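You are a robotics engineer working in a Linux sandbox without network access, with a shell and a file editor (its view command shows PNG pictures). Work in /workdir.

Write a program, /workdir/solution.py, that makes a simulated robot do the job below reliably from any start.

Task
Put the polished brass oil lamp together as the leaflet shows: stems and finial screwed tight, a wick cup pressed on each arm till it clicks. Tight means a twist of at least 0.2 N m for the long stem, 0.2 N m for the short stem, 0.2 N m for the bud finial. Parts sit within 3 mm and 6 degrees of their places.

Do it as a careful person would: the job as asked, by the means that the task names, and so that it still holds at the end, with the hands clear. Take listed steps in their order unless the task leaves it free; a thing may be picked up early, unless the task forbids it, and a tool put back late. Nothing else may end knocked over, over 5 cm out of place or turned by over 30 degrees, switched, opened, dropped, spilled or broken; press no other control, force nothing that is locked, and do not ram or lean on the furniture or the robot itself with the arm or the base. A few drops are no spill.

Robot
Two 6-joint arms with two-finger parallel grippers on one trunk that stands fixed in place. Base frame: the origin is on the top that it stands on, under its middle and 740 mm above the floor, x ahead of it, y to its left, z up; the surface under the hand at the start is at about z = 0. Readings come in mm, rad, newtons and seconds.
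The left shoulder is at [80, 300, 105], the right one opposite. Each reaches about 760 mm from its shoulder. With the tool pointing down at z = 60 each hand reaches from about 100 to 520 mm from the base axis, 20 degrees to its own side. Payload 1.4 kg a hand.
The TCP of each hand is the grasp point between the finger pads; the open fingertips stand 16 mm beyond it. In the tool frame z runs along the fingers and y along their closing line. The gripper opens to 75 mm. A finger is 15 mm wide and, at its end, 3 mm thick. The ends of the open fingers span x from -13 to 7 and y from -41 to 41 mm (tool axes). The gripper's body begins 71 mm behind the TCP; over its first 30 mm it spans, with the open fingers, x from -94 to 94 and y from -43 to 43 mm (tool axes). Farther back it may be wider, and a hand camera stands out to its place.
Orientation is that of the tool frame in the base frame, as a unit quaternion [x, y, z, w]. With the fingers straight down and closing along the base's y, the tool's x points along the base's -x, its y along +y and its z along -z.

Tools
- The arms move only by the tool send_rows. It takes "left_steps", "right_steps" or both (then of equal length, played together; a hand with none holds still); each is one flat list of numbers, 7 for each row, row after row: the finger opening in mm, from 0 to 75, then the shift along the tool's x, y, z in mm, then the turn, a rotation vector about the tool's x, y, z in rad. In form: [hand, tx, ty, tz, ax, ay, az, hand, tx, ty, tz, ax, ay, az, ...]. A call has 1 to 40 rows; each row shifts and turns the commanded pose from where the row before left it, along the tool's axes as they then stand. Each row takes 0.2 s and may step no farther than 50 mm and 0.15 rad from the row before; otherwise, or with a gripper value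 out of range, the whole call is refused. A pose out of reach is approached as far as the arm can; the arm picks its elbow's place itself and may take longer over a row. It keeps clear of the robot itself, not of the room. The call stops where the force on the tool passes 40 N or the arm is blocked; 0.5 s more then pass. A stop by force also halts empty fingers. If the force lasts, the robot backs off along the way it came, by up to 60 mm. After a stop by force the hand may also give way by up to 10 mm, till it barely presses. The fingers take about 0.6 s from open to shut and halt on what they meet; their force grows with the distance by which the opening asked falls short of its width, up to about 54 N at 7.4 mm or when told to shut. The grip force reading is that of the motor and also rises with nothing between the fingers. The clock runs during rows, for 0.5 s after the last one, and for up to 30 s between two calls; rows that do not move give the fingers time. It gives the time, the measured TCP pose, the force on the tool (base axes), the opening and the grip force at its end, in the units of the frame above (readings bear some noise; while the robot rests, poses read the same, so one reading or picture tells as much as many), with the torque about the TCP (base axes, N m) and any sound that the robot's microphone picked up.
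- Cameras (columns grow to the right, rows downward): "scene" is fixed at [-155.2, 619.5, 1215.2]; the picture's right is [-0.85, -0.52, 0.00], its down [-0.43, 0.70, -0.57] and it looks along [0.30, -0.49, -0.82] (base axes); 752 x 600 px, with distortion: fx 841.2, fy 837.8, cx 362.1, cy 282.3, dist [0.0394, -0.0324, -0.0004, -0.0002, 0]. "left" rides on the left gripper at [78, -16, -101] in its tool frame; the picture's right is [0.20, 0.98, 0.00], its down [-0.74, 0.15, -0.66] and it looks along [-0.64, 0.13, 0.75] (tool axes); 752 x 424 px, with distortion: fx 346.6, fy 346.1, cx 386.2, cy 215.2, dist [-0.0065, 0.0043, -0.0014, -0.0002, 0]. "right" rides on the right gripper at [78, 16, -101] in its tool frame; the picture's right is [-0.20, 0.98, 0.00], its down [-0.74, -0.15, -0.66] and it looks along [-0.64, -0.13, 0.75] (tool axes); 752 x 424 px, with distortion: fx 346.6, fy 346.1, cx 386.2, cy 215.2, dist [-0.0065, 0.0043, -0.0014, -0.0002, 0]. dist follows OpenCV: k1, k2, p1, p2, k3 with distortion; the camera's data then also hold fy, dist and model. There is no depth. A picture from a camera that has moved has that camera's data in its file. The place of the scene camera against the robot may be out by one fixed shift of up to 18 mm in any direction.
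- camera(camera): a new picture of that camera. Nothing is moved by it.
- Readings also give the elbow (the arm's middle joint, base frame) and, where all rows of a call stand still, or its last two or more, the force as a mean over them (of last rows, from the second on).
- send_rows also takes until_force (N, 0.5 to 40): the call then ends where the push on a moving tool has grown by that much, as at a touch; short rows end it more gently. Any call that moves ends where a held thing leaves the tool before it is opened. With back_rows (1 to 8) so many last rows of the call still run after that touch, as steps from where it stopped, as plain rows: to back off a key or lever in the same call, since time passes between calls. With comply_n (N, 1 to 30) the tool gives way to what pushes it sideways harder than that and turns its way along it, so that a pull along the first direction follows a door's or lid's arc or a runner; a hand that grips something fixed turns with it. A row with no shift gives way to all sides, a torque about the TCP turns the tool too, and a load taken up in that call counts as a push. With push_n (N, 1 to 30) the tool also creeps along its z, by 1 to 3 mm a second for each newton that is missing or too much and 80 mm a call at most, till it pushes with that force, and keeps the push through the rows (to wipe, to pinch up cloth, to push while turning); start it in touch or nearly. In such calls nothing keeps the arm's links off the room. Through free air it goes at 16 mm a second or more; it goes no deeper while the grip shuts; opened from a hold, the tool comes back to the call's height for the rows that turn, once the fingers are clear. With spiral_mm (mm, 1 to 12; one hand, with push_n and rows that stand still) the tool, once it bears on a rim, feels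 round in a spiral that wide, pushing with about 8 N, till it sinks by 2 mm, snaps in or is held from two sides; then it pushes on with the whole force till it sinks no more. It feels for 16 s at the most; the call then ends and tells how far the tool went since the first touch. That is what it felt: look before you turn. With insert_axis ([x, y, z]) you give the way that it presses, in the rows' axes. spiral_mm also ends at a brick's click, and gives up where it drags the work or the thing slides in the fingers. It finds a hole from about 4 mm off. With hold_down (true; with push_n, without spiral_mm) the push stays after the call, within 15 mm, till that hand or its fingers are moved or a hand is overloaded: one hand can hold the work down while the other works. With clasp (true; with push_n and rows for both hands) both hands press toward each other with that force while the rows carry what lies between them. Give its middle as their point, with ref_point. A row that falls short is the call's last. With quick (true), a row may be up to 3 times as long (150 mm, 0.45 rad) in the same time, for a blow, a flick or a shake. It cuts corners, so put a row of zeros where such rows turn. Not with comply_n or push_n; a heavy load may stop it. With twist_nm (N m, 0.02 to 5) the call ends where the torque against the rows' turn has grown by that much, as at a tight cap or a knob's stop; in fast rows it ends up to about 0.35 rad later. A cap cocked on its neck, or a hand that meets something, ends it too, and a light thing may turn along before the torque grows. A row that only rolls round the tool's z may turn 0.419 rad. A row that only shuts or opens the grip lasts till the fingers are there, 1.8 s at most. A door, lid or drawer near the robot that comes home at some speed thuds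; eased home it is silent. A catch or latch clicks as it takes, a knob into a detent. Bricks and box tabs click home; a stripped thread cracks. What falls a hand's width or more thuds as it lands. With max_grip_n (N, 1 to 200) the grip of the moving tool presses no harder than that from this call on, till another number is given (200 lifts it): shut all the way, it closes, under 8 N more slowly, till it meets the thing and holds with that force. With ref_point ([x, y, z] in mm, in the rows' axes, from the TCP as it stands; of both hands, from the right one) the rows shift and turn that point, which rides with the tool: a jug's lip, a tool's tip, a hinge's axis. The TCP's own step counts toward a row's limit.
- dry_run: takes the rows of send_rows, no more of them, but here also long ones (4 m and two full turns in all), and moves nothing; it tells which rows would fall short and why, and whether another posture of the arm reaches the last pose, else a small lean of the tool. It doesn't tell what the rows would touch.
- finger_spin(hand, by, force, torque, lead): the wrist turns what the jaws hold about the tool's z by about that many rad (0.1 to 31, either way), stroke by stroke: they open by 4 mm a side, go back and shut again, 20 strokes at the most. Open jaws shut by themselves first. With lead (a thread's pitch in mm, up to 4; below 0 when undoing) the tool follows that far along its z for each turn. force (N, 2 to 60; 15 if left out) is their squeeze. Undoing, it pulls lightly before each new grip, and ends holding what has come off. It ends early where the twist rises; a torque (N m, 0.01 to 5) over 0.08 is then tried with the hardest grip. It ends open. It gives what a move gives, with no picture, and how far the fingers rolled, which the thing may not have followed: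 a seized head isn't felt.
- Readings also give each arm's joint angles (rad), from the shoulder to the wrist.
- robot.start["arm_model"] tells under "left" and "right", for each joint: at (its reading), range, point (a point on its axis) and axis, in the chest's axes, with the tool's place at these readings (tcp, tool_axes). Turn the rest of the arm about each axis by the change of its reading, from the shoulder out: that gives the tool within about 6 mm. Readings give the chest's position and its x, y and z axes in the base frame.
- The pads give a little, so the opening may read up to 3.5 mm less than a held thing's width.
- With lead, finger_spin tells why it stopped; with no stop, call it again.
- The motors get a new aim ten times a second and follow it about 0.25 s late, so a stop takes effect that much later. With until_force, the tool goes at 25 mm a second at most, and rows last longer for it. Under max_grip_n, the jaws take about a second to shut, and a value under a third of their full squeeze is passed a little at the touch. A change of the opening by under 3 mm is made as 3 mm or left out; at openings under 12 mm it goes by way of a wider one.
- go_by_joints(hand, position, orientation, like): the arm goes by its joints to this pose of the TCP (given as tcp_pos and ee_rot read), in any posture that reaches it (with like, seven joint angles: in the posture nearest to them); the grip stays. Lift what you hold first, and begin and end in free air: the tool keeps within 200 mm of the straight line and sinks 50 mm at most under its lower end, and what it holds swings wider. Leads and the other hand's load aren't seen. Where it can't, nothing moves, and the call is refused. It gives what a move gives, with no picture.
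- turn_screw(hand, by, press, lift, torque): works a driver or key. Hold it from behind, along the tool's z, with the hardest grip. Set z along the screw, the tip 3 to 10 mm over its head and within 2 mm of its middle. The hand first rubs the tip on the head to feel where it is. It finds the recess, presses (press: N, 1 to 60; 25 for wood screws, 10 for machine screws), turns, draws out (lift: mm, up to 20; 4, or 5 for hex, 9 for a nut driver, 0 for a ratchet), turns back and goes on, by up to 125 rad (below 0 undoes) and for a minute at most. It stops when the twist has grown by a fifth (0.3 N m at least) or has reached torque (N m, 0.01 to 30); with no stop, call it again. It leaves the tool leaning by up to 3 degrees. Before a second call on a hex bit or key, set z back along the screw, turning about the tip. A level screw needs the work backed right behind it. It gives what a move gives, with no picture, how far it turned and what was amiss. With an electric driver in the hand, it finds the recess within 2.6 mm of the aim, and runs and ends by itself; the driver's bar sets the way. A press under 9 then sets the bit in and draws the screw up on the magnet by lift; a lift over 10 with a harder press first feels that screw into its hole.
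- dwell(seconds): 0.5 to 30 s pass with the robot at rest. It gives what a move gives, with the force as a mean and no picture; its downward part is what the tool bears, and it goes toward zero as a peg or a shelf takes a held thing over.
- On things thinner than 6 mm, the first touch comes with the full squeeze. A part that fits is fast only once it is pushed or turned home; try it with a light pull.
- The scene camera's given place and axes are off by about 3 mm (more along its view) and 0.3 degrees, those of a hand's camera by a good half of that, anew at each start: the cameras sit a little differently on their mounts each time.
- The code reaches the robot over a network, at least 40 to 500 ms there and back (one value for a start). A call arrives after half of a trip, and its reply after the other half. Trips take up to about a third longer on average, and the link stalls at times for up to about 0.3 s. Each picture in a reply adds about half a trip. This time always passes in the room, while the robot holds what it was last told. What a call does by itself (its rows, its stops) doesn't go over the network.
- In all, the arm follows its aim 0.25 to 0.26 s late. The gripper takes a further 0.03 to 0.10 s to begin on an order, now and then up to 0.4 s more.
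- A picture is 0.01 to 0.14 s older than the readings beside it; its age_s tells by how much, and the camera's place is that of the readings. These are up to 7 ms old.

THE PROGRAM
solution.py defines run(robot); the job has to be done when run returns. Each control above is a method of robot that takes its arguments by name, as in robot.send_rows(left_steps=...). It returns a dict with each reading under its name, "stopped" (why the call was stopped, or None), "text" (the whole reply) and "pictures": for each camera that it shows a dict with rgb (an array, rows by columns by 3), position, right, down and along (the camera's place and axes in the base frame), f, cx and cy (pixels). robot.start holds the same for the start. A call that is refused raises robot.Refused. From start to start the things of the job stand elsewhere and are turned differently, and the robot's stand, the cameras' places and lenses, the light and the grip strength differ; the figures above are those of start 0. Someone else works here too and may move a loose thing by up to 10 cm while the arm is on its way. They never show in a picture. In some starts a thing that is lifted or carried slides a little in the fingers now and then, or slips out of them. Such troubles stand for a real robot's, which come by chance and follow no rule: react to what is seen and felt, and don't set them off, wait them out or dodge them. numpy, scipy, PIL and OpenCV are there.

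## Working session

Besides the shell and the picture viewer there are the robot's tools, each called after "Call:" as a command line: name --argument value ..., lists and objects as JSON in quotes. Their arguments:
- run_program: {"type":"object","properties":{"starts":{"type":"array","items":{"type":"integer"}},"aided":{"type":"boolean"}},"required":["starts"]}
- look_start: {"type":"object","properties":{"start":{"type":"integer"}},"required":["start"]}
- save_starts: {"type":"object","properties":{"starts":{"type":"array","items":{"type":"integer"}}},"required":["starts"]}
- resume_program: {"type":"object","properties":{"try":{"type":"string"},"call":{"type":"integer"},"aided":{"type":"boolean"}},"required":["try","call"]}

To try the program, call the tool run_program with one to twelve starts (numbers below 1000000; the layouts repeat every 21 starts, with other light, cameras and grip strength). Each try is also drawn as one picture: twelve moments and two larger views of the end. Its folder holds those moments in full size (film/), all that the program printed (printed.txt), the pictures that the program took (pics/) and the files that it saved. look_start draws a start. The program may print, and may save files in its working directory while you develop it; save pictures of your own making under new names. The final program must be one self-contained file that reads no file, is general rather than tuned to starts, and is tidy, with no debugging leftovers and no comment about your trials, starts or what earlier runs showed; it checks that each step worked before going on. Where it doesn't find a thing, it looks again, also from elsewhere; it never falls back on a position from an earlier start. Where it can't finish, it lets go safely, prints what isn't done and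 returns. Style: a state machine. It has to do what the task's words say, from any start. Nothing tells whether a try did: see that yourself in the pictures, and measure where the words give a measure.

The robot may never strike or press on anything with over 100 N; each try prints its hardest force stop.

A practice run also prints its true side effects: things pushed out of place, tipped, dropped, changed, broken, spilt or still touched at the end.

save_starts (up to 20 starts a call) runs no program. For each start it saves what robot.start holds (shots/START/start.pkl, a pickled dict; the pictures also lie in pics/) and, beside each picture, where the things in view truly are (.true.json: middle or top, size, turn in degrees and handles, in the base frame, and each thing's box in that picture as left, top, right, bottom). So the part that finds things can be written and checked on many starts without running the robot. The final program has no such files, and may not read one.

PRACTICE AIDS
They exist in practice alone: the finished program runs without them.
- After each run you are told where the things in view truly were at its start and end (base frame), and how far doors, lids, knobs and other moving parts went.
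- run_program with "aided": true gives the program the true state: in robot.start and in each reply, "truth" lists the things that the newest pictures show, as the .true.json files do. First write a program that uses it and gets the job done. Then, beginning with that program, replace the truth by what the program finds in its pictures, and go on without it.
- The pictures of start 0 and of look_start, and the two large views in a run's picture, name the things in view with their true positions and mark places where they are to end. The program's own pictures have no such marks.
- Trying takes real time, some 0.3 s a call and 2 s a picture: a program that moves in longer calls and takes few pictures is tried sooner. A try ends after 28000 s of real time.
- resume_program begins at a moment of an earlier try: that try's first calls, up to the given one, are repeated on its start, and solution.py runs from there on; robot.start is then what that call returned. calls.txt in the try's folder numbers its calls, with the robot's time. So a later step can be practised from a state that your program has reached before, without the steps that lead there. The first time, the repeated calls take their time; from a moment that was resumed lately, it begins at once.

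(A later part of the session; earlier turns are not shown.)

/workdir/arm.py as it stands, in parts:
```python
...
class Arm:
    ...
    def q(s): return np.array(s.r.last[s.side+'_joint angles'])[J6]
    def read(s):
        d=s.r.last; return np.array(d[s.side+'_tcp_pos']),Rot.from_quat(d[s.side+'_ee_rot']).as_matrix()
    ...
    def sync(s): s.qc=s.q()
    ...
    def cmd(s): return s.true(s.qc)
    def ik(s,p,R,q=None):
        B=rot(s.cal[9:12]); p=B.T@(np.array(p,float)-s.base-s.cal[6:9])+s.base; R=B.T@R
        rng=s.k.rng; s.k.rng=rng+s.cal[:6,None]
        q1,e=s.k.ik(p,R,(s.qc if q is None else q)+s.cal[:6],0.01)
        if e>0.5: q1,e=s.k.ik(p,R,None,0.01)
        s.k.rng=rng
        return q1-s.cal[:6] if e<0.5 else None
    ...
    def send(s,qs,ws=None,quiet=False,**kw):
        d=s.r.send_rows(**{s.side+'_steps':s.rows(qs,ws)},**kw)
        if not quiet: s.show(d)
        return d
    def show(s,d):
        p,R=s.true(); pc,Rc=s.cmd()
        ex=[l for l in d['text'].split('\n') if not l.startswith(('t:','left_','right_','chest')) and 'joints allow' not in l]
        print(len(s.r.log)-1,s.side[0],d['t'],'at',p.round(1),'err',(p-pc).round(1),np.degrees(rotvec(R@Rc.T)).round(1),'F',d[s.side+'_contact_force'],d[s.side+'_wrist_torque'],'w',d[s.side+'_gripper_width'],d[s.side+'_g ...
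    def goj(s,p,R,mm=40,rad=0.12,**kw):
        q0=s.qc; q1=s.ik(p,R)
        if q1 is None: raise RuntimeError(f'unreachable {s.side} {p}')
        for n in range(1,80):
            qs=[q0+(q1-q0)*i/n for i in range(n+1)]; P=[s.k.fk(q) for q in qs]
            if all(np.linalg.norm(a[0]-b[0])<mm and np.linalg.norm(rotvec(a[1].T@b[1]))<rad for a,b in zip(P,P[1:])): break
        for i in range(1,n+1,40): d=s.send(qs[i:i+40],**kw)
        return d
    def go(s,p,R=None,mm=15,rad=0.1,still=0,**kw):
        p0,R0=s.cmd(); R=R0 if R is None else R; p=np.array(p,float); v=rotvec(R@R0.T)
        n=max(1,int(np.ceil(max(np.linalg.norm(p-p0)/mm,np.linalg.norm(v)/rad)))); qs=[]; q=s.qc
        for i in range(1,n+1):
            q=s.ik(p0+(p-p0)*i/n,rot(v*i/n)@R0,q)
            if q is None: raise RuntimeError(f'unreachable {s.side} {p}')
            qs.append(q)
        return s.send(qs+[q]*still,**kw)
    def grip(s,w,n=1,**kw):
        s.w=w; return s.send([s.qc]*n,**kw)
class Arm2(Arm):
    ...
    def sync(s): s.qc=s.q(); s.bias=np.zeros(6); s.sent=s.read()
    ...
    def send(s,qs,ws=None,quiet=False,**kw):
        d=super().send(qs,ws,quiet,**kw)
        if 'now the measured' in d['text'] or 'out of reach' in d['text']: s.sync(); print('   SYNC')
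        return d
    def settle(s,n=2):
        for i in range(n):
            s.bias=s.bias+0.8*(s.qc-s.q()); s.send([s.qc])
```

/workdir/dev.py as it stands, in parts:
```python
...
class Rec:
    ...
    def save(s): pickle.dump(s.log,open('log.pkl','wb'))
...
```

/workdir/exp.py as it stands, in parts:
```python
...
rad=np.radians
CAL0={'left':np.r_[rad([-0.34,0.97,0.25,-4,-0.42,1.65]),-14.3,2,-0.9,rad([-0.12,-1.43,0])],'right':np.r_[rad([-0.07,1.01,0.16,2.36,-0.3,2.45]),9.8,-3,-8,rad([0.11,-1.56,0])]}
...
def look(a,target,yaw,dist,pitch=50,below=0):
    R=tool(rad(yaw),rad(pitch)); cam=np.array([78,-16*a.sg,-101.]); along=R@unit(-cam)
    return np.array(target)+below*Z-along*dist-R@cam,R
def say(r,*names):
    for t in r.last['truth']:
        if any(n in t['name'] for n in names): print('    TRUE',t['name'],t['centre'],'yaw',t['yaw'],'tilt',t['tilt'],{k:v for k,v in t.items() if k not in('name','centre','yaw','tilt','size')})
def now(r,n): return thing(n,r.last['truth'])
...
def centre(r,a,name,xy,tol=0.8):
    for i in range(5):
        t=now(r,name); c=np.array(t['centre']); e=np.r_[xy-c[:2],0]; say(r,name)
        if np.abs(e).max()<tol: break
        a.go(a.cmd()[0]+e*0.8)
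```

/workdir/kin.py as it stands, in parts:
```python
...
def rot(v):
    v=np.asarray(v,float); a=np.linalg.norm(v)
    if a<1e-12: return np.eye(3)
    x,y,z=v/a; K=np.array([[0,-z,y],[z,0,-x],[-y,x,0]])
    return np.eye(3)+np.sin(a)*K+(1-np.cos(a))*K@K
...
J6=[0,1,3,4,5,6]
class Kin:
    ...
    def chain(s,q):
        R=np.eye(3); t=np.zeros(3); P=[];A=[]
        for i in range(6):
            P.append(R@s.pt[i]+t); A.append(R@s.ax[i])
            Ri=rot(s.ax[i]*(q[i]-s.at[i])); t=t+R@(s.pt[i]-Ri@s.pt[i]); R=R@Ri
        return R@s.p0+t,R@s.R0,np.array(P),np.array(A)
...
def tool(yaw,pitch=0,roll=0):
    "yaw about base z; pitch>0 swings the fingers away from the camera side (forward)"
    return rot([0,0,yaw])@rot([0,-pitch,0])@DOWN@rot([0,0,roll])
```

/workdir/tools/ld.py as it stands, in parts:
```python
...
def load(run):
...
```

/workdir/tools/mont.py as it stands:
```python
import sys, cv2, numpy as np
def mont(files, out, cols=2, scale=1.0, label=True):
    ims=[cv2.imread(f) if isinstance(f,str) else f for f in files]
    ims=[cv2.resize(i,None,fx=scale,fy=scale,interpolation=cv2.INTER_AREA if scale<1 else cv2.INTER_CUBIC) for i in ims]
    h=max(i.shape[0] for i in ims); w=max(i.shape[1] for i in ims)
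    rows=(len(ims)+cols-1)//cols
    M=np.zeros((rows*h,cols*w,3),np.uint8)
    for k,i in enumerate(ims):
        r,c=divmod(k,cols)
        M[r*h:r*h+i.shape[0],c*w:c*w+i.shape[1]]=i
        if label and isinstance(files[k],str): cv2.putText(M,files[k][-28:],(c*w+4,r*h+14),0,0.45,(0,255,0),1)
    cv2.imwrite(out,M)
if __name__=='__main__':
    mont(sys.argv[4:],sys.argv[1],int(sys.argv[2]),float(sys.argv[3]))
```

View /workdir/my/m1.jpg

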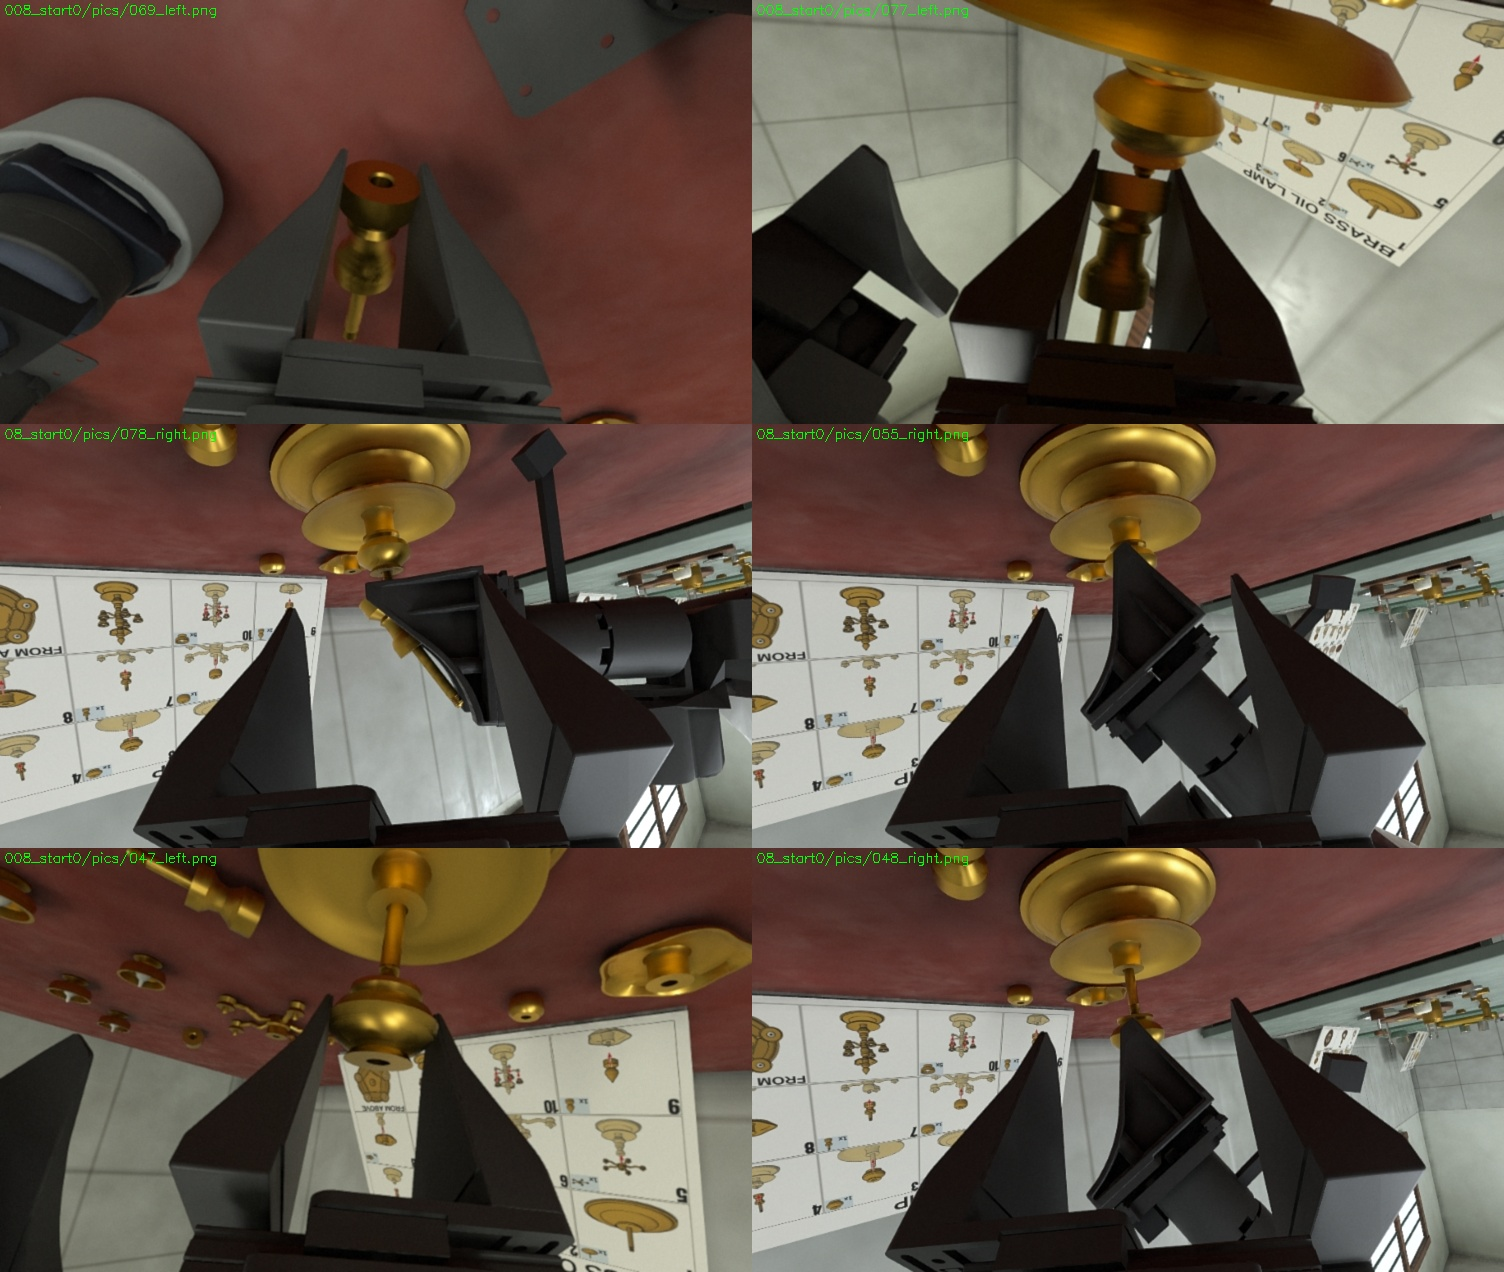

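```bash
cd /workdir
cat > solution.py <<'E'
import sys,os
sys.path.insert(0,'/workdir')
from exp import *
def run(robot):
    r=Rec(robot)
    try:
        A={s:Arm2(r,s,CAL0[s]) for s in CAL0}; a,o=A['left'],A['right']
        a.w=0
        p,R=a.read(); d=r.go_by_joints(hand='left',position=list(map(float,p)),orientation=list(map(float,Rot.from_matrix(R).as_quat())),like=r.last['left_joint angles']); print(d['text']); a.show(d)
        F=np.array([322.,39,0])
        a.goj([200,180,150],tool(rad(-45),rad(20))); say(r,'long')
        a.goj(F+(150)*Z,tool(rad(-25),rad(85))); a.settle(1); say(r,'long'); a.go(F+102*Z); a.settle(2); say(r,'long')
        centre(r,a,'long',F[:2])
        r.camera(camera='left'); r.camera(camera='right')
        for i in range(7): a.go(a.cmd()[0]-3*Z,mm=2); say(r,'long','foot')
        r.camera(camera='left'); r.camera(camera='right')
        for i in range(4):
            p,R=a.cmd(); Q=rot(-Z*rad(15)); a.go(F+Q@(p-F),Q@R); say(r,'long','foot')
        a.grip(45); say(r,'long','foot')
        r.camera(camera='left'); r.camera(camera='right')
    finally:
        r.save()
E
```

```text
(no output)
```

Call:
resume_program --try "008_start0" --call 55 --aided true

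```text
start 0: the program ran to its end; ended at 117 s after 28 calls; force stops 0; side effects: none; picture: runs/009_start0/film.png
truly, at the start (base frame, mm): lamp foot middle [322.0, 39.0, 46.0], turned -5.0 degrees; wide drip dish middle [280.0, 282.0, 10.0], turned -4.0 degrees; large bead middle [391.0, 246.0, 14.0], turned 72.0 degrees; five-armed ring middle [468.0, -250.0, 12.0], turned -15.0 degrees; small bead middle [521.0, 40.0, 10.0], turned 86.0 degrees; small star dish middle [494.0, 138.0, 11.0], turned 105.0 degrees; long stem middle [86.0, 106.0, 14.0], turned -46.0 degrees; short stem middle [291.0, -87.0, 13.0], turned -163.0 degrees; bud finial middle [456.0, -431.0, 13.0], turned -61.0 degrees; wick cup middle [321.0, -250.0, 11.0], turned 125.0 degrees; wick cup middle [146.0, -51.0, 11.0], turned 23.0 degrees; wick cup middle [225.0, -223.0, 11.0], turned -63.0 degrees; wick cup middle [366.0, -472.0, 11.0], turned 112.0 degrees; wick cup middle [299.0, -389.0, 11.0], turned 164.0 degrees; leaflet middle [689.0, -51.0, 133.0], turned -88.0 degrees
truly, at the end (base frame, mm): lamp foot middle [322.0, 39.0, 46.0], turned -5.0 degrees; wide drip dish middle [322.0, 40.0, 44.0], turned -43.0 degrees; large bead middle [322.0, 39.0, 68.0], turned 38.0 degrees; five-armed ring middle [468.0, -250.0, 12.0], turned -15.0 degrees; small bead middle [521.0, 40.0, 10.0], turned 86.0 degrees; small star dish middle [494.0, 138.0, 11.0], turned 105.0 degrees; long stem middle [295.0, -46.0, 32.0], turned -142.0 degrees; short stem middle [295.0, -104.0, 13.0], turned -78.0 degrees; bud finial middle [456.0, -431.0, 13.0], turned -61.0 degrees; wick cup middle [321.0, -250.0, 11.0], turned 125.0 degrees; wick cup middle [146.0, -51.0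, 11.0], turned 23.0 degrees; wick cup middle [225.0, -223.0, 11.0], turned -63.0 degrees; wick cup middle [366.0, -472.0, 11.0], turned 112.0 degrees; leaflet middle [689.0, -51.0, 133.0], turned -88.0 degrees
04.0 at [315.7  40.7  93.7] err [ 1.7 -1.5  6.7] [-0.8 -0.7  0.2] F [-0.5, 0.1, -0.1] [0.18, 0.34, -0.15] w 28.7 53.7
    TRUE lamp foot [322.0, 39.0, 46.0] yaw -5.0 tilt 0 {'foot_top_z': [0.0, 91.0]}
    TRUE long stem [322.0, 39.0, 142.0] yaw 156.0 tilt 2 {'foot_top_z': [90.0, 194.0]}
18 l 105.2 at [316.4  39.6  94.6] err [ 2.5 -2.6 10.6] [-1.3 -1.1  0.2] F [-0.2, 2.1, 1.4] [0.3, 0.53, -0.14] w 28.7 54.1
    TRUE lamp foot [322.0, 39.0, 46.0] yaw -5.0 tilt 0 {'foot_top_z': [0.0, 91.0]}
    TRUE long stem [323.0, 38.0, 143.0] yaw 156.0 tilt 2 {'foot_top_z': [91.0, 196.0]}
19 l 106.5 at [316.5  38.5  96.9] err [ 2.6 -3.8 15.8] [-2.  -1.8  0.2] F [-1.8, 3.0, 4.9] [0.49, 0.95, -0.23] w 28.7 53.9
    TRUE lamp foot [322.0, 39.0, 46.0] yaw -5.0 tilt 0 {'foot_top_z': [0.0, 91.0]}
    TRUE long stem [322.0, 38.0, 145.0] yaw 156.0 tilt 2 {'foot_top_z': [93.0, 197.0]}
22 l 109.3 at [316.8  36.   98.7] err [ 1.7 -8.2 17.7] [-3.6 -1.6 -0.3] F [-1.0, -2.0, 1.3] [0.07, 0.26, 0.15] w 28.7 53.8
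    TRUE lamp foot [322.0, 39.0, 46.0] yaw -5.0 tilt 0 {'foot_top_z': [0.0, 91.0]}
    TRUE long stem [321.0, 34.0, 147.0] yaw 140.0 tilt 4 {'foot_top_z': [95.0, 200.0]}
23 l 110.9 at [317.3  38.2 100. ] err [ 0.6 -7.6 19. ] [-3.2 -1.8 -0.6] F [-2.2, -2.6, -0.4] [0.17, 0.43, 0.27] w 28.7 53.9
    TRUE lamp foot [322.0, 39.0, 46.0] yaw -5.0 tilt 0 {'foot_top_z': [0.0, 91.0]}
    TRUE long stem [320.0, 34.0, 148.0] yaw 125.0 tilt 3 {'foot_top_z': [95.0, 200.0]}
24 l 112.5 at [319.1  40.4  98.1] err [ 0.5 -6.6 17. ] [-2.5 -1.5 -0.6] F [-3.2, -1.0, 2.3] [0.21, 0.31, 0.27] w 28.7 54.0
    TRUE lamp foot [322.0, 39.0, 46.0] yaw -5.0 tilt 0 {'foot_top_z': [0.0, 91.0]}
    TRUE long stem [320.0, 34.0, 147.0] yaw 110.0 tilt 2 {'foot_top_z': [95.0, 199.0]}
25 l 114.3 at [321.4  41.1  95.7] err [ 0.6 -6.5 14.7] [-1.6 -0.9 -0.7] F [-2.1, 1.5, 6.6] [0.91, 0.41, 0.23] w 28.7 53.6
    TRUE lamp foot [322.0, 39.0, 46.0] yaw -5.0 tilt 0 {'foot_top_z': [0.0, 91.0]}
    TRUE long stem [322.0, 34.0, 145.0] yaw 95.0 tilt 1 {'foot_top_z': [93.0, 197.0]}
26 l 116.0 at [320.1  41.2  95.1] err [-0.7 -6.4 14.1] [-1.4 -0.7 -1. ] F [0.8, -0.6, 0.0] [-0.02, -0.02, -0.03] w 44.6 0.1 left hand out of reach, approached as far as the arm can: row 1 (row 1: the arm can't take that pose from this posture; short by 0.0 mm and 0.052 rad)
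   SYNC
    TRUE lamp foot [322.0, 39.0, 46.0] yaw -5.0 tilt 0 {'foot_top_z': [0.0, 91.0]}
    TRUE long stem [295.0, -46.0, 32.0] yaw -142.0 tilt 125 {'foot_top_z': [-13.0, 78.0]}
```

```bash
cd /workdir && head -70 runs/009_start0/printed.txt | grep -v 'lamp foot' | cut -c1-260; python tools/mont.py my/m1.jpg 2 1 $(ls runs/009_start0/pics/*.png | tail -6)
```

```text
t: 82.8
left_tcp_pos: [64.3, 154.0, 74.1]
left_ee_rot: [0.404, 0.912, 0.034, -0.063]
left_contact_force: [-0.5, 0.2, -0.8]
left_wrist_torque: [0.04, -0.02, -0.02]
left_gripper_width: 28.7
left_gripper_force: 53.6
left_joint angles: [1.332, -0.202, 0.0, 2.244, 1.23, 1.511, 0.492]
left_elbow: [52.1, 331.9, 364.0]
right_tcp_pos: [222.6, -42.7, 144.7]
right_ee_rot: [-0.404, 0.824, 0.172, 0.358]
right_contact_force: [0.1, 0.5, -0.6]
right_wrist_torque: [-0.02, 0.05, 0.01]
right_gripper_width: 75.0
right_gripper_force: 0.0
right_joint angles: [1.052, -0.438, 0.0, 2.26, 0.508, 1.679, 0.096]
right_elbow: [13.8, -380.0, 343.9]
chest position: [-0.0, -0.0, 105.0]
chest axes: [[1.0, 0.0, 0.0], [0.0, 1.0, 0.0], [0.0, 0.0, 1.0]]
1 l 82.8 at [ 51.9 140.7  66.6] err [ 0.5 -1.2 -0.9] [-0.2 -0.1 -0. ] F [-0.5, 0.2, -0.8] [0.04, -0.02, -0.02] w 28.7 53.6
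2 l 84.7 at [195.9 182.6 143.6] err [-4.1  2.6 -6.4] [0.9 1.4 0.3] F [-0.7, -0.8, -3.2] [0.01, 0.05, 0.02] w 28.7 53.6
    TRUE long stem [230.0, 150.0, 159.0] yaw 136.0 tilt 69 {'foot_top_z': [126.0, 192.0]}
3 l 87.8 at [319.5  42.  135.1] err [ -2.5   3.  -14.9] [ 3.   2.2 -0.3] F [1.8, -0.6, -2.9] [0.01, 0.01, -0.04] w 28.7 53.6
4 l 88.9 at [320.5  40.  145.4] err [-1.5  1.  -4.6] [0.7 0.6 0.1] F [-0.3, 1.0, -2.2] [0.01, 0.01, 0.01] w 28.7 54.0
    TRUE long stem [328.0, 37.0, 193.0] yaw 156.0 tilt 3 {'foot_top_z': [140.0, 245.0]}
5 l 90.6 at [320.7  40.   98.2] err [-1.3  1.  -3.8] [ 0.4  0.2 -0. ] F [0.2, -0.1, 0.1] [0.09, 0.06, -0.02] w 28.7 53.5
6 l 91.7 at [321.5  41.3  98.1] err [-0.5  2.3 -3.9] [0.7 0.4 0.1] F [0.1, 0.7, -5.9] [-0.09, -0.02, 0.04] w 28.7 53.5
7 l 92.7 at [321.3  38.9 103.4] err [-0.7 -0.1  1.4] [-0.1 -0.1  0.2] F [-1.3, 2.9, -1.2] [0.05, 0.07, -0.07] w 28.7 53.9
    TRUE long stem [328.0, 37.0, 151.0] yaw 156.0 tilt 3 {'foot_top_z': [99.0, 203.0]}
    TRUE long stem [328.0, 37.0, 151.0] yaw 156.0 tilt 3 {'foot_top_z': [99.0, 203.0]}
8 l 93.8 at [318.2  39.3 104.8] err [ 1.  -1.3  2.8] [-0.3 -0.3  0.1] F [0.5, 0.0, -2.3] [0.02, 0.0, -0.02] w 28.7 53.9
    TRUE long stem [325.0, 37.0, 153.0] yaw 156.0 tilt 2 {'foot_top_z': [101.0, 205.0]}
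9 l 95.0 at [316.2  41.8 104. ] err [ 1.4 -0.4  2. ] [-0.2 -0.3  0.2] F [1.1, -1.7, -4.3] [-0.05, -0.04, 0.06] w 28.7 53.2
    TRUE long stem [323.0, 39.0, 152.0] yaw 156.0 tilt 2 {'foot_top_z': [100.0, 204.0]}
10 l 96.1 at [315.8  41.5 104. ] err [ 1.8 -0.7  2. ] [-0.2 -0.3  0.2] F [0.0, -1.2, -2.7] [0.0, 0.0, -0.01] w 28.7 53.5
    TRUE long stem [322.0, 39.0, 152.0] yaw 156.0 tilt 2 {'foot_top_z': [100.0, 204.0]}
13 l 98.7 at [315.5  40.9 103.7] err [ 1.5 -1.3  4.7] [-0.4 -0.4  0.1] F [0.4, 0.4, -1.0] [0.01, 0.03, 0.01] w 28.7 53.5
    TRUE long stem [322.0, 39.0, 152.0] yaw 156.0 tilt 2 {'foot_top_z': [99.0, 204.0]}
14 l 99.9 at [315.4  39.9 100.4] err [ 1.4 -2.3  4.4] [-0.3 -0.3  0. ] F [-0.1, 0.4, -0.9] [0.06, 0.02, -0.01] w 28.7 53.6
    TRUE long stem [323.0, 38.0, 149.0] yaw 156.0 tilt 2 {'foot_top_z': [97.0, 201.0]}
15 l 101.3 at [315.1  40.4  96.8] err [ 1.1 -1.8  3.8] [-0.2 -0.3  0. ] F [0.5, -0.6, -1.5] [0.04, 0.01, -0.01] w 28.7 53.7
    TRUE long stem [322.0, 39.0, 145.0] yaw 156.0 tilt 2 {'foot_top_z': [93.0, 197.0]}
16 l 102.6 at [315.7  40.9  94.4] err [ 1.7 -1.3  4.4] [-0.4 -0.4  0.1] F [0.0, -0.6, -0.8] [0.05, 0.05, 0.0] w 28.7 54.3
    TRUE long stem [322.0, 39.0, 143.0] yaw 156.0 tilt 2 {'foot_top_z': [90.0, 195.0]}
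17 l 104.0 at [315.7  40.7  93.7] err [ 1.7 -1.5  6.7] [-0.8 -0.7  0.2] F [-0.5, 0.1, -0.1] [0.18, 0.34, -0.15] w 28.7 53.7
    TRUE long stem [322.0, 39.0, 142.0] yaw 156.0 tilt 2 {'foot_top_z': [90.0, 194.0]}
18 l 105.2 at [316.4  39.6  94.6] err [ 2.5 -2.6 10.6] [-1.3 -1.1  0.2] F [-0.2, 2.1, 1.4] [0.3, 0.53, -0.14] w 28.7 54.1
    TRUE long stem [323.0, 38.0, 143.0] yaw 156.0 tilt 2 {'foot_top_z': [91.0, 196.0]}
19 l 106.5 at [316.5  38.5  96.9] err [ 2.6 -3.8 15.8] [-2.  -1.8  0.2] F [-1.8, 3.0, 4.9] [0.49, 0.95, -0.23] w 28.7 53.9
    TRUE long stem [322.0, 38.0, 145.0] yaw 156.0 tilt 2 {'foot_top_z': [93.0, 197.0]}
22 l 109.3 at [316.8  36.   98.7] err [ 1.7 -8.2 17.7] [-3.6 -1.6 -0.3] F [-1.0, -2.0, 1.3] [0.07, 0.26, 0.15] w 28.7 53.8
    TRUE long stem [321.0, 34.0, 147.0] yaw 140.0 tilt 4 {'foot_top_z': [95.0, 200.0]}
23 l 110.9 at [317.3  38.2 100. ] err [ 0.6 -7.6 19. ] [-3.2 -1.8 -0.6] F [-2.2, -2.6, -0.4] [0.17, 0.43, 0.27] w 28.7 53.9
    TRUE long stem [320.0, 34.0, 148.0] yaw 125.0 tilt 3 {'foot_top_z': [95.0, 200.0]}
24 l 112.5 at [319.1  40.4  98.1] err [ 0.5 -6.6 17. ] [-2.5 -1.5 -0.6] F [-3.2, -1.0, 2.3] [0.21, 0.31, 0.27] w 28.7 54.0
    TRUE long stem [320.0, 34.0, 147.0] yaw 110.0 tilt 2 {'foot_top_z': [95.0, 199.0]}
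25 l 114.3 at [321.4  41.1  95.7] err [ 0.6 -6.5 14.7] [-1.6 -0.9 -0.7] F [-2.1, 1.5, 6.6] [0.91, 0.41, 0.23] w 28.7 53.6
    TRUE long stem [322.0, 34.0, 145.0] yaw 95.0 tilt 1 {'foot_top_z': [93.0, 197.0]}
26 l 116.0 at [320.1  41.2  95.1] err [-0.7 -6.4 14.1] [-1.4 -0.7 -1. ] F [0.8, -0.6, 0.0] [-0.02, -0.02, -0.03] w 44.6 0.1 left hand out of reach, approached as far as the arm can: row 1 (row 1: the arm can't take that pose from this posture; short by 0.0 mm 
```

View /workdir/my/m1.jpg

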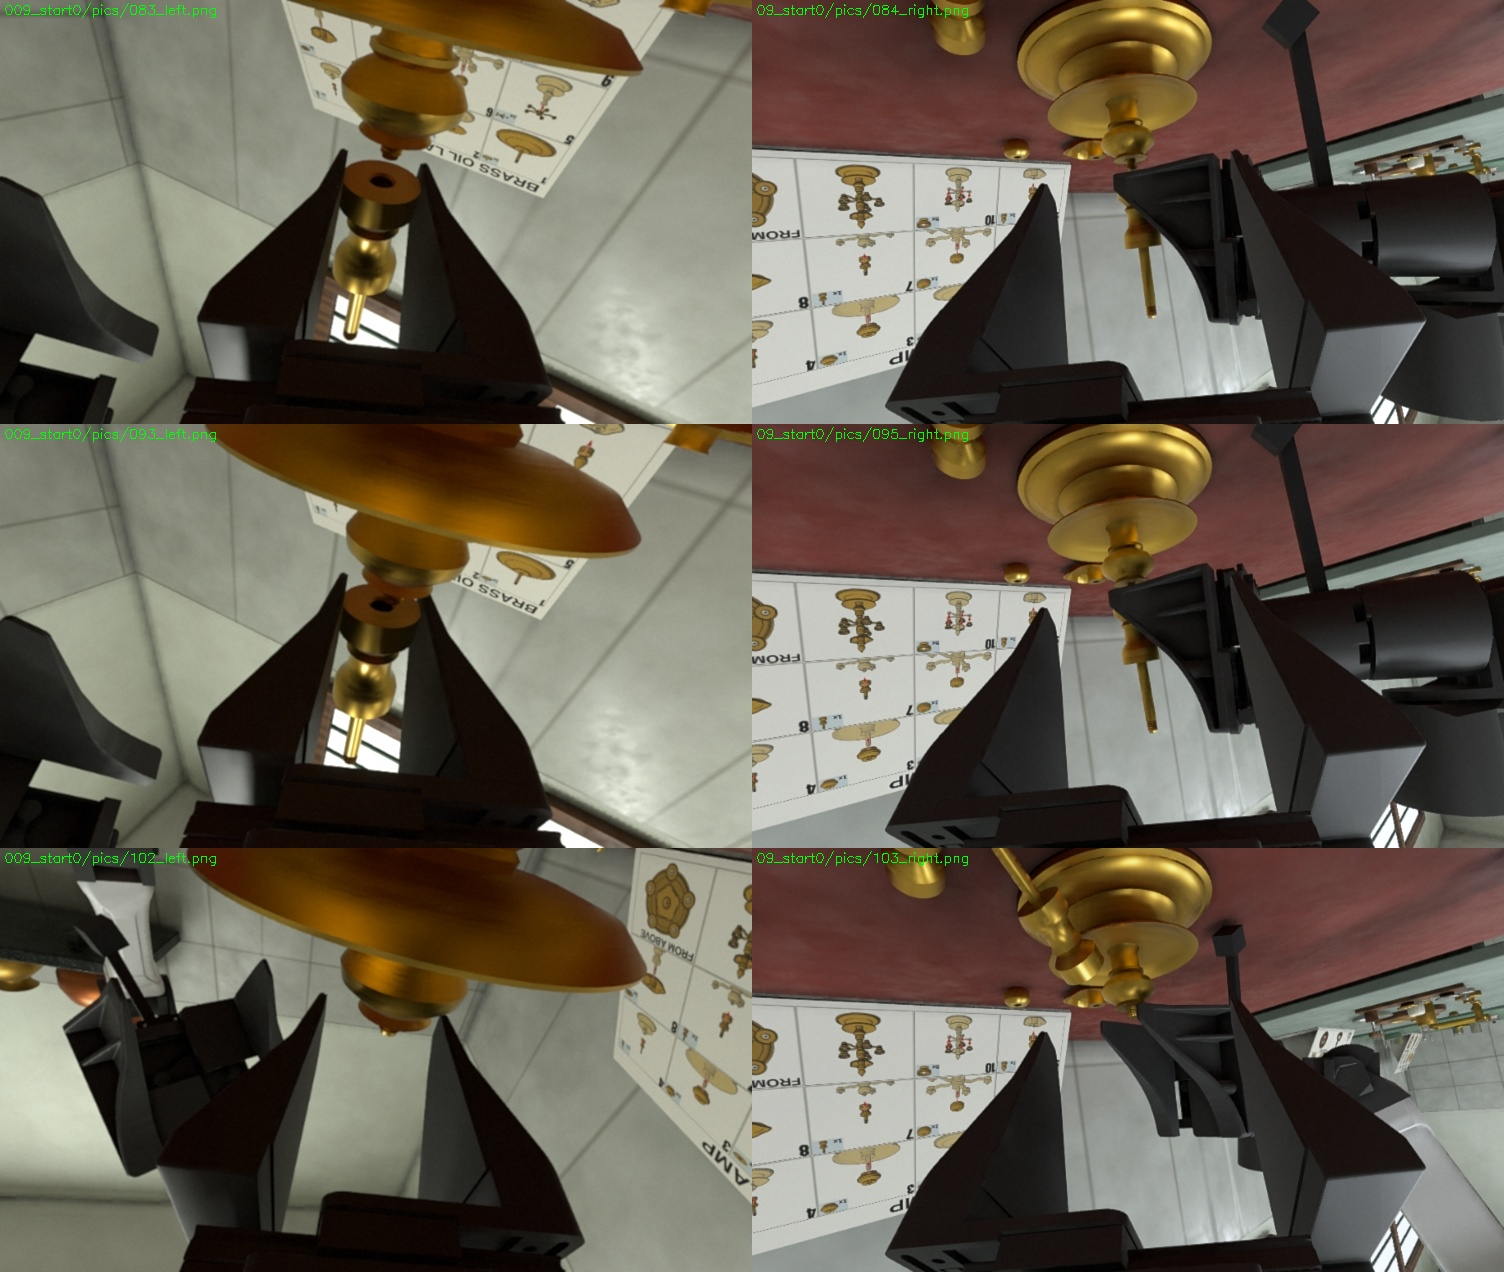

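```bash
cd /workdir
cat >> exp.py <<'E'
def reset(r,a):
    p,R=a.read(); a.sync(); r.go_by_joints(hand=a.side,position=list(map(float,p)),orientation=list(map(float,Rot.from_matrix(R).as_quat())),like=r.last[a.side+'_joint angles'])
def turn(a,C,deg,step=6,dz=0,**kw):
    p,R=a.cmd(); n=int(np.ceil(abs(deg)/step)); qs=[]; q=a.qc
    for i in range(1,n+1):
        Q=rot(Z*rad(deg)*i/n); q=a.ik(C+Q@(p-C)+dz*Z*i/n,Q@R,q); qs.append(q)
    return a.send(qs,**kw)
E
cat > solution.py <<'E'
import sys,os
sys.path.insert(0,'/workdir')
from exp import *
def run(robot):
    r=Rec(robot)
    try:
        A={s:Arm2(r,s,CAL0[s]) for s in CAL0}; a,o=A['left'],A['right']
        a.w=55; reset(r,a)
        F=np.array([322.,39,0])
        t=now(r,'long'); c=np.array(t['centre']); yaw=rad(t['yaw']); p=c+(7-51.5)*np.array([np.cos(yaw),np.sin(yaw),0]); p[2]=20; R=tool(yaw,rad(-25))
        o.goj(*look(o,F+95*Z,70,300,pitch=45,below=20))
        a.goj([150,200,150],tool(rad(-45),rad(0)))
        a.goj(p+60*Z,R); a.go(p); a.grip(0); say(r,'long'); a.go(p+50*Z); a.settle(); say(r,'long')
        a.goj([200,180,150],tool(rad(-45),rad(20))); say(r,'long')
        a.goj(F+(150)*Z,tool(rad(5),rad(65))); a.settle(1); say(r,'long'); a.go(F+106*Z); a.settle(2); say(r,'long')
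        centre(r,a,'long',F[:2])
        r.camera(camera='left'); r.camera(camera='right')
        for i in range(6): a.go(a.cmd()[0]-3*Z,mm=2); say(r,'long','foot')
        r.camera(camera='left'); r.camera(camera='right')
        for i in range(4):
            turn(a,F,-20); say(r,'long','foot')
        r.camera(camera='left'); r.camera(camera='right')
    finally:
        r.save()
E
```

```text
(no output)
```

Call:
resume_program --try "008_start0" --call 48 --aided true

```text
start 0: the program crashed; ended at 72 s after 2 calls; force stops 0; side effects: none; picture: runs/010_start0/film.png
truly, at the start (base frame, mm): lamp foot middle [322.0, 39.0, 46.0], turned -5.0 degrees; wide drip dish middle [280.0, 282.0, 10.0], turned -4.0 degrees; large bead middle [391.0, 246.0, 14.0], turned 72.0 degrees; five-armed ring middle [468.0, -250.0, 12.0], turned -15.0 degrees; small bead middle [521.0, 40.0, 10.0], turned 86.0 degrees; small star dish middle [494.0, 138.0, 11.0], turned 105.0 degrees; long stem middle [86.0, 106.0, 14.0], turned -46.0 degrees; short stem middle [291.0, -87.0, 13.0], turned -163.0 degrees; bud finial middle [456.0, -431.0, 13.0], turned -61.0 degrees; wick cup middle [321.0, -250.0, 11.0], turned 125.0 degrees; wick cup middle [146.0, -51.0, 11.0], turned 23.0 degrees; wick cup middle [225.0, -223.0, 11.0], turned -63.0 degrees; wick cup middle [366.0, -472.0, 11.0], turned 112.0 degrees; wick cup middle [299.0, -389.0, 11.0], turned 164.0 degrees; leaflet middle [689.0, -51.0, 133.0], turned -88.0 degrees
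truly, at the end (base frame, mm): lamp foot middle [322.0, 39.0, 46.0], turned -5.0 degrees; wide drip dish middle [322.0, 39.0, 44.0], turned -44.0 degrees; large bead middle [322.0, 39.0, 68.0], turned 36.0 degrees; five-armed ring middle [468.0, -250.0, 12.0], turned -15.0 degrees; small bead middle [521.0, 40.0, 10.0], turned 86.0 degrees; small star dish middle [494.0, 138.0, 11.0], turned 105.0 degrees; long stem middle [86.0, 106.0, 14.0], turned -46.0 degrees; short stem middle [291.0, -87.0, 13.0], turned -163.0 degrees; bud finial middle [456.0, -431.0, 13.0], turned -61.0 degrees; wick cup middle [321.0, -250.0, 11.0], turned 125.0 degrees; wick cup middle [146.0, -51.0, 11.0], turned 23.0 degrees; wick cup middle [225.0, -223.0, 11.0], turned -63.0 degrees; wick cup middle [299.0, -389.0, 11.0], turned 164.0 degrees; leaflet middle [689.0, -51.0, 133.0], turned -88.0 degrees
2 r 71.3 at [ 245.7 -109.2  139.8] err [1.4 3.  3.1] [ 0.7 -0.5 -0.2] F [0.8, 1.1, 0.6] [-0.01, 0.01, -0.05] w 75.0 0.2
Traceback (most recent call last):
  File "solution.py", line 12, in run
    a.goj([150,200,150],tool(rad(-45),rad(0)))
    ~~~~~^^^^^^^^^^^^^^^^^^^^^^^^^^^^^^^^^^^^^
  File "/workdir/arm.py", line 43, in goj
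    if q1 is None: raise RuntimeError(f'unreachable {s.side} {p}')
                   ^^^^^^^^^^^^^^^^^^^^^^^^^^^^^^^^^^^^^^^^^^^^^^^
RuntimeError: unreachable left [150, 200, 150]
```

```bash
cd /workdir && head -36 runs/010_start0/printed.txt | grep -v 'lamp foot' | cut -c1-260; python tools/mont.py my/m1.jpg 2 1 $(ls runs/010_start0/pics/*.png | tail -6); tail -3 runs/010_start0/calls.txt
```

```text
2 r 71.3 at [ 245.7 -109.2  139.8] err [1.4 3.  3.1] [ 0.7 -0.5 -0.2] F [0.8, 1.1, 0.6] [-0.01, 0.01, -0.05] w 75.0 0.2
Traceback (most recent call last):
  File "solution.py", line 12, in run
    a.goj([150,200,150],tool(rad(-45),rad(0)))
    ~~~~~^^^^^^^^^^^^^^^^^^^^^^^^^^^^^^^^^^^^^
  File "/workdir/arm.py", line 43, in goj
    if q1 is None: raise RuntimeError(f'unreachable {s.side} {p}')
                   ^^^^^^^^^^^^^^^^^^^^^^^^^^^^^^^^^^^^^^^^^^^^^^^
RuntimeError: unreachable left [150, 200, 150]
48 68.5 s send_rows
49 69.6 s go_by_joints
50 71.3 s send_rowsls: cannot access 'runs/010_start0/pics/*.png': No such file or directory
Traceback (most recent call last):
  File "/workdir/tools/mont.py", line 14, in <module>
    mont(sys.argv[4:],sys.argv[1],int(sys.argv[2]),float(sys.argv[3]))
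    ~~~~^^^^^^^^^^^^^^^^^^^^^^^^^^^^^^^^^^^^^^^^^^^^^^^^^^^^^^^^^^^^^^
  File "/workdir/tools/mont.py", line 5, in mont
    h=max(i.shape[0] for i in ims); w=max(i.shape[1] for i in ims)
ValueError: max() iterable argument is empty
```

View /workdir/my/m1.jpg

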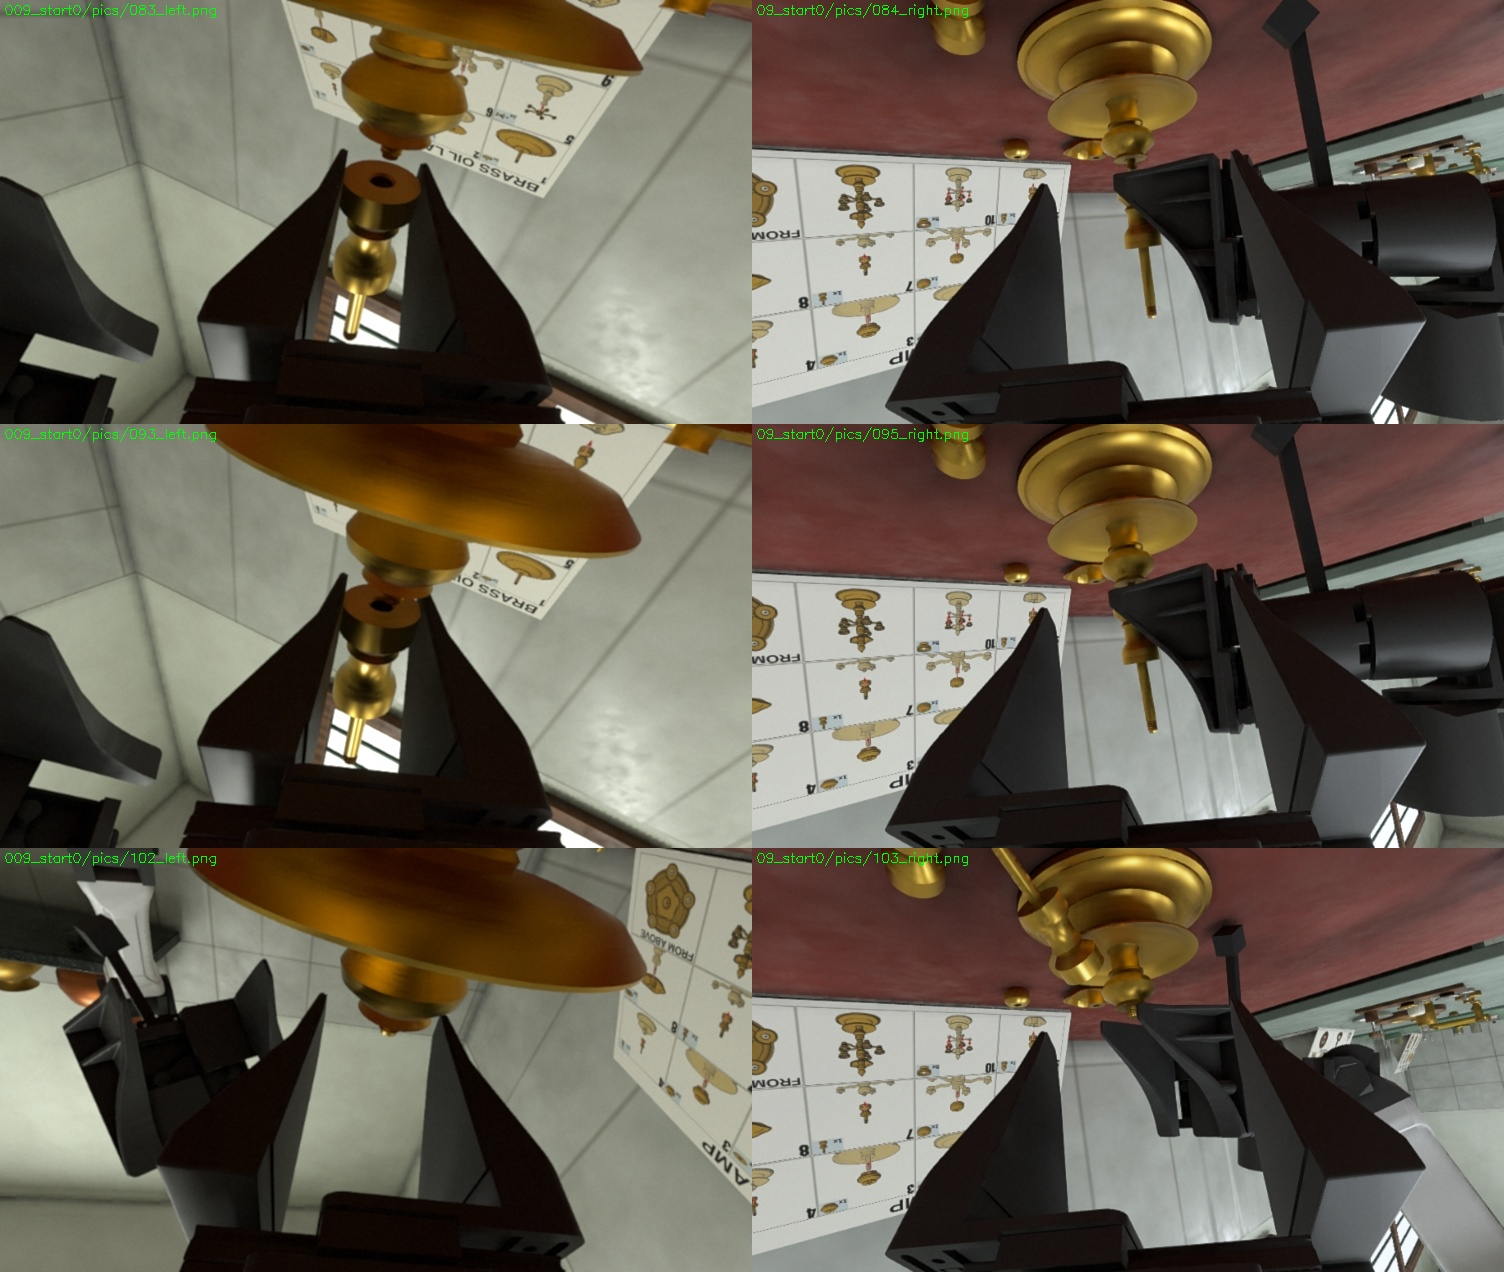

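```bash
cd /workdir && python -c "
import pickle,numpy as np
np.set_printoptions(precision=3,suppress=True,linewidth=170)
from kin import *
for n in (0,8,5):
  S=pickle.load(open(f'shots/{n}/start.pkl','rb'))
  print(n,S['chest position'],S['chest axes'])
  for s in ('left','right'):
    k=Kin(S,s); 
    if n==0: print(S['arm_model'][s])
    p,R,P,A=k.chain(np.array([0,0,0,0,np.pi/2,0]))
    print(s,p,R.ravel()); print(np.c_[P,A,k.rng] if n==0 else P.ravel())
"
```

```text
0 [-0.0, -0.0, 105.0] [[1.0, 0.0, 0.0], [0.0, 1.0, 0.0], [0.0, 0.0, 1.0]]
{'at': [0.00698, 0.4489, 0.0, 1.31633, 1.40063, 1.56661, 0.00611], 'range': [[-2.58309, 3.01942], [-1.53589, 2.05949], [0.0, 0.0], [0.03491, 3.05433], [-1.53589, 1.53589], [0.03491, 3.10669], [-2.05949, 2.05949]], 'point': [[60.0, 300.0, -40.9], [80.0, 299.8, 0.0], [80.0, 299.8, 0.0], [194.6, 299.0, 237.9], [446.5, 297.2, 249.4], [484.2, 297.0, 174.5], [443.9, 297.1, 140.1]], 'axis': [[0.0, 0.0, -1.0], [0.0071, 1.0, 0.0], [0.0, 0.0, 0.0], [0.0071, 1.0, 0.0], [0.0071, 1.0, 0.0], [0.9997, -0.0071, -0.0244], [0.0244, 0.004, 0.9997]], 'slides': [False, False, False, False, False, False, False], 'tcp': [396.7, 296.7, 10.2], 'tool_axes': [[-0.9997, 0.001, 0.0244], [0.0009, 1.0, -0.004], [-0.0244, -0.004, -0.9997]]}
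left [ 64.029 300.056 854.343] [ 1.  0.  0. -0.  1.  0. -0. -0.  1.]
[[ 60.    300.     64.1     0.      0.     -1.     -2.583   3.019]
 [ 80.001 299.94  105.      0.      1.      0.     -1.536   2.059]
 [ 80.007 299.953 369.065   0.      1.      0.      0.035   3.054]
 [ 20.052 299.949 614.003   0.      1.     -0.     -1.536   1.536]
 [-19.454 300.021 687.966  -1.      0.      0.      0.035   3.107]
 [ 19.999 299.979 723.334  -0.     -0.     -1.     -2.059   2.059]]
{'at': [0.00681, 0.46112, 0.0, 1.28299, 1.42698, 1.56556, 0.00454], 'range': [[-2.58309, 3.01942], [-1.53589, 2.05949], [0.0, 0.0], [0.03491, 3.05433], [-1.53589, 1.53589], [0.03491, 3.10669], [-2.05949, 2.05949]], 'point': [[60.0, -300.0, -40.9], [80.0, -299.8, 0.0], [80.0, -299.8, 0.0], [197.5, -299.1, 236.5], [449.1, -297.4, 253.3], [486.4, -297.1, 178.2], [445.9, -297.2, 144.0]], 'axis': [[0.0, 0.0, 1.0], [-0.0067, 1.0, 0.0], [0.0, 0.0, 0.0], [-0.0067, 1.0, 0.0], [-0.0067, 1.0, 0.0], [-0.9995, -0.0067, 0.0295], [-0.0295, 0.005, -0.9996]], 'slides': [False, False, False, False, False, False, False], 'tcp': [398.1, -296.7, 14.4], 'tool_axes': [[-0.9996, -0.0022, 0.0295], [-0.002, 1.0, 0.005], [-0.0295, 0.005, -0.9996]]}
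right [  63.989 -300.036  854.324] [ 1.  0. -0. -0.  1. -0.  0.  0.  1.]
[[  60.    -300.      64.1      0.       0.       1.      -2.583    3.019]
 [  80.001 -299.936  105.       0.       1.       0.      -1.536    2.059]
 [  79.999 -300.023  369.081    0.       1.      -0.       0.035    3.054]
 [  20.062 -300.003  614.021    0.       1.      -0.      -1.536    1.536]
 [ -19.438 -299.948  687.988    1.      -0.      -0.       0.035    3.107]
 [  20.036 -299.966  723.368   -0.      -0.       1.      -2.059    2.059]]
8 [-0.0, -0.1, 105.0] [[1.0, 0.0, 0.0], [0.0, 1.0, 0.0], [0.0, 0.0, 1.0]]
left [ 63.968 300.    854.345] [ 1.  0. -0. -0.  1.  0.  0. -0.  1.]
[ 60.    300.     64.1    80.    300.015 105.     79.975 299.966 369.028  19.934 299.999 614.062 -19.481 300.013 688.026  19.953 299.973 723.383]
right [  64.081 -299.955  854.304] [ 1.  0.  0. -0.  1. -0. -0.  0.  1.]
[  60.    -300.      64.1     79.994 -300.029  105.      80.025 -300.033  369.029   20.029 -300.011  614.053  -19.431 -299.984  688.085   20.058 -299.987  723.362]
5 [-0.2, 0.1, 105.1] [[1.0, 0.0, 0.0], [0.0, 1.0, 0.0], [0.0, 0.0, 1.0]]
left [ 63.937 300.036 854.376] [ 1. -0. -0.  0.  1. -0.  0.  0.  1.]
[ 60.    300.     64.1    80.001 299.926 105.     79.973 299.954 369.05   19.93  299.939 614.065 -19.582 299.978 688.127  19.964 299.984 723.391]
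right [  63.924 -300.035  854.322] [ 1.  0. -0. -0.  1. -0.  0.  0.  1.]
[  60.    -300.      64.1     80.001 -299.947  105.      79.982 -300.018  369.048   19.993 -299.957  614.035  -19.536 -300.032  688.037   19.957 -300.05   723.264]
```

```bash
cd /workdir && cat > tools/mock.py <<'E'
"kinematic mock: python tools/mock.py RUN INDEX(log index)"
import sys,runpy; sys.path.insert(0,'/workdir'); sys.path.insert(0,'/workdir/tools')
import glob,pickle,os,copy
from kin import *
S0=pickle.load(open('/workdir/shots/0/start.pkl','rb'))
class M:
    Refused=Exception
    def __init__(s,st):
        s.start=st; s.d=copy.deepcopy(st); s.k={c:Kin(S0,c) for c in('left','right')}; s.d['text']=''
    def send_rows(s,**kw):
        for c in s.k:
            if c+'_steps' in kw:
                p=np.array(s.d[c+'_tcp_pos']); R=Rot.from_quat(s.d[c+'_ee_rot']).as_matrix(); q=np.array(s.d[c+'_joint angles'])
                rows=np.reshape(kw[c+'_steps'],(-1,7)); assert len(rows)<=40
                for r in rows:
                    assert np.linalg.norm(r[1:4])<=50 and np.linalg.norm(r[4:])<=.15,r
                    p=p+R@r[1:4]; R=R@rot(r[4:]); q[J6],e=s.k[c].ik(p,R,q[J6],0)
                s.d[c+'_tcp_pos']=p; s.d[c+'_ee_rot']=Rot.from_matrix(R).as_quat(); s.d[c+'_joint angles']=q
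        return dict(s.d)
    def __getattr__(s,n): return lambda **kw: dict(s.d)
L=pickle.load(open(glob.glob(f'/workdir/runs/{int(sys.argv[1]):03d}_*')[0]+'/log.pkl','rb'))
i=int(sys.argv[2])
while 'left_tcp_pos' not in L[i][2]: i-=1
os.chdir('/tmp'); import io,contextlib
with contextlib.redirect_stdout(io.StringIO()): runpy.run_path('/workdir/solution.py')['run'](M(L[i][2]))
print('mock ok')
E
sed -i 's/a.goj(\[150,200,150\],tool(rad(-45),rad(0)))/a.goj([180,180,130],tool(rad(-45),rad(10)))/' solution.py; python tools/mock.py 8 48 2>&1 | tail -3
python - <<'E'
from exp import *
class R: last=pickle.load(open('shots/0/start.pkl','rb'))
a=Arm(R,'left',CAL0['left'])
for z in (20,50,80):
  print([(p,a.ik([55,138,z],tool(rad(-46),rad(p))) is not None) for p in range(-40,1,5)])
E
```

```text
    if q is None: raise RuntimeError(f'unreachable {s.side} {p}')
                  ^^^^^^^^^^^^^^^^^^^^^^^^^^^^^^^^^^^^^^^^^^^^^^^
RuntimeError: unreachable left [699.6 -68.2 106. ]
[(-40, True), (-35, True), (-30, True), (-25, True), (-20, True), (-15, True), (-10, True), (-5, True), (0, True)]
[(-40, True), (-35, True), (-30, True), (-25, True), (-20, True), (-15, True), (-10, True), (-5, True), (0, True)]
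[(-40, False), (-35, False), (-30, True), (-25, True), (-20, True), (-15, True), (-10, True), (-5, True), (0, True)]
```

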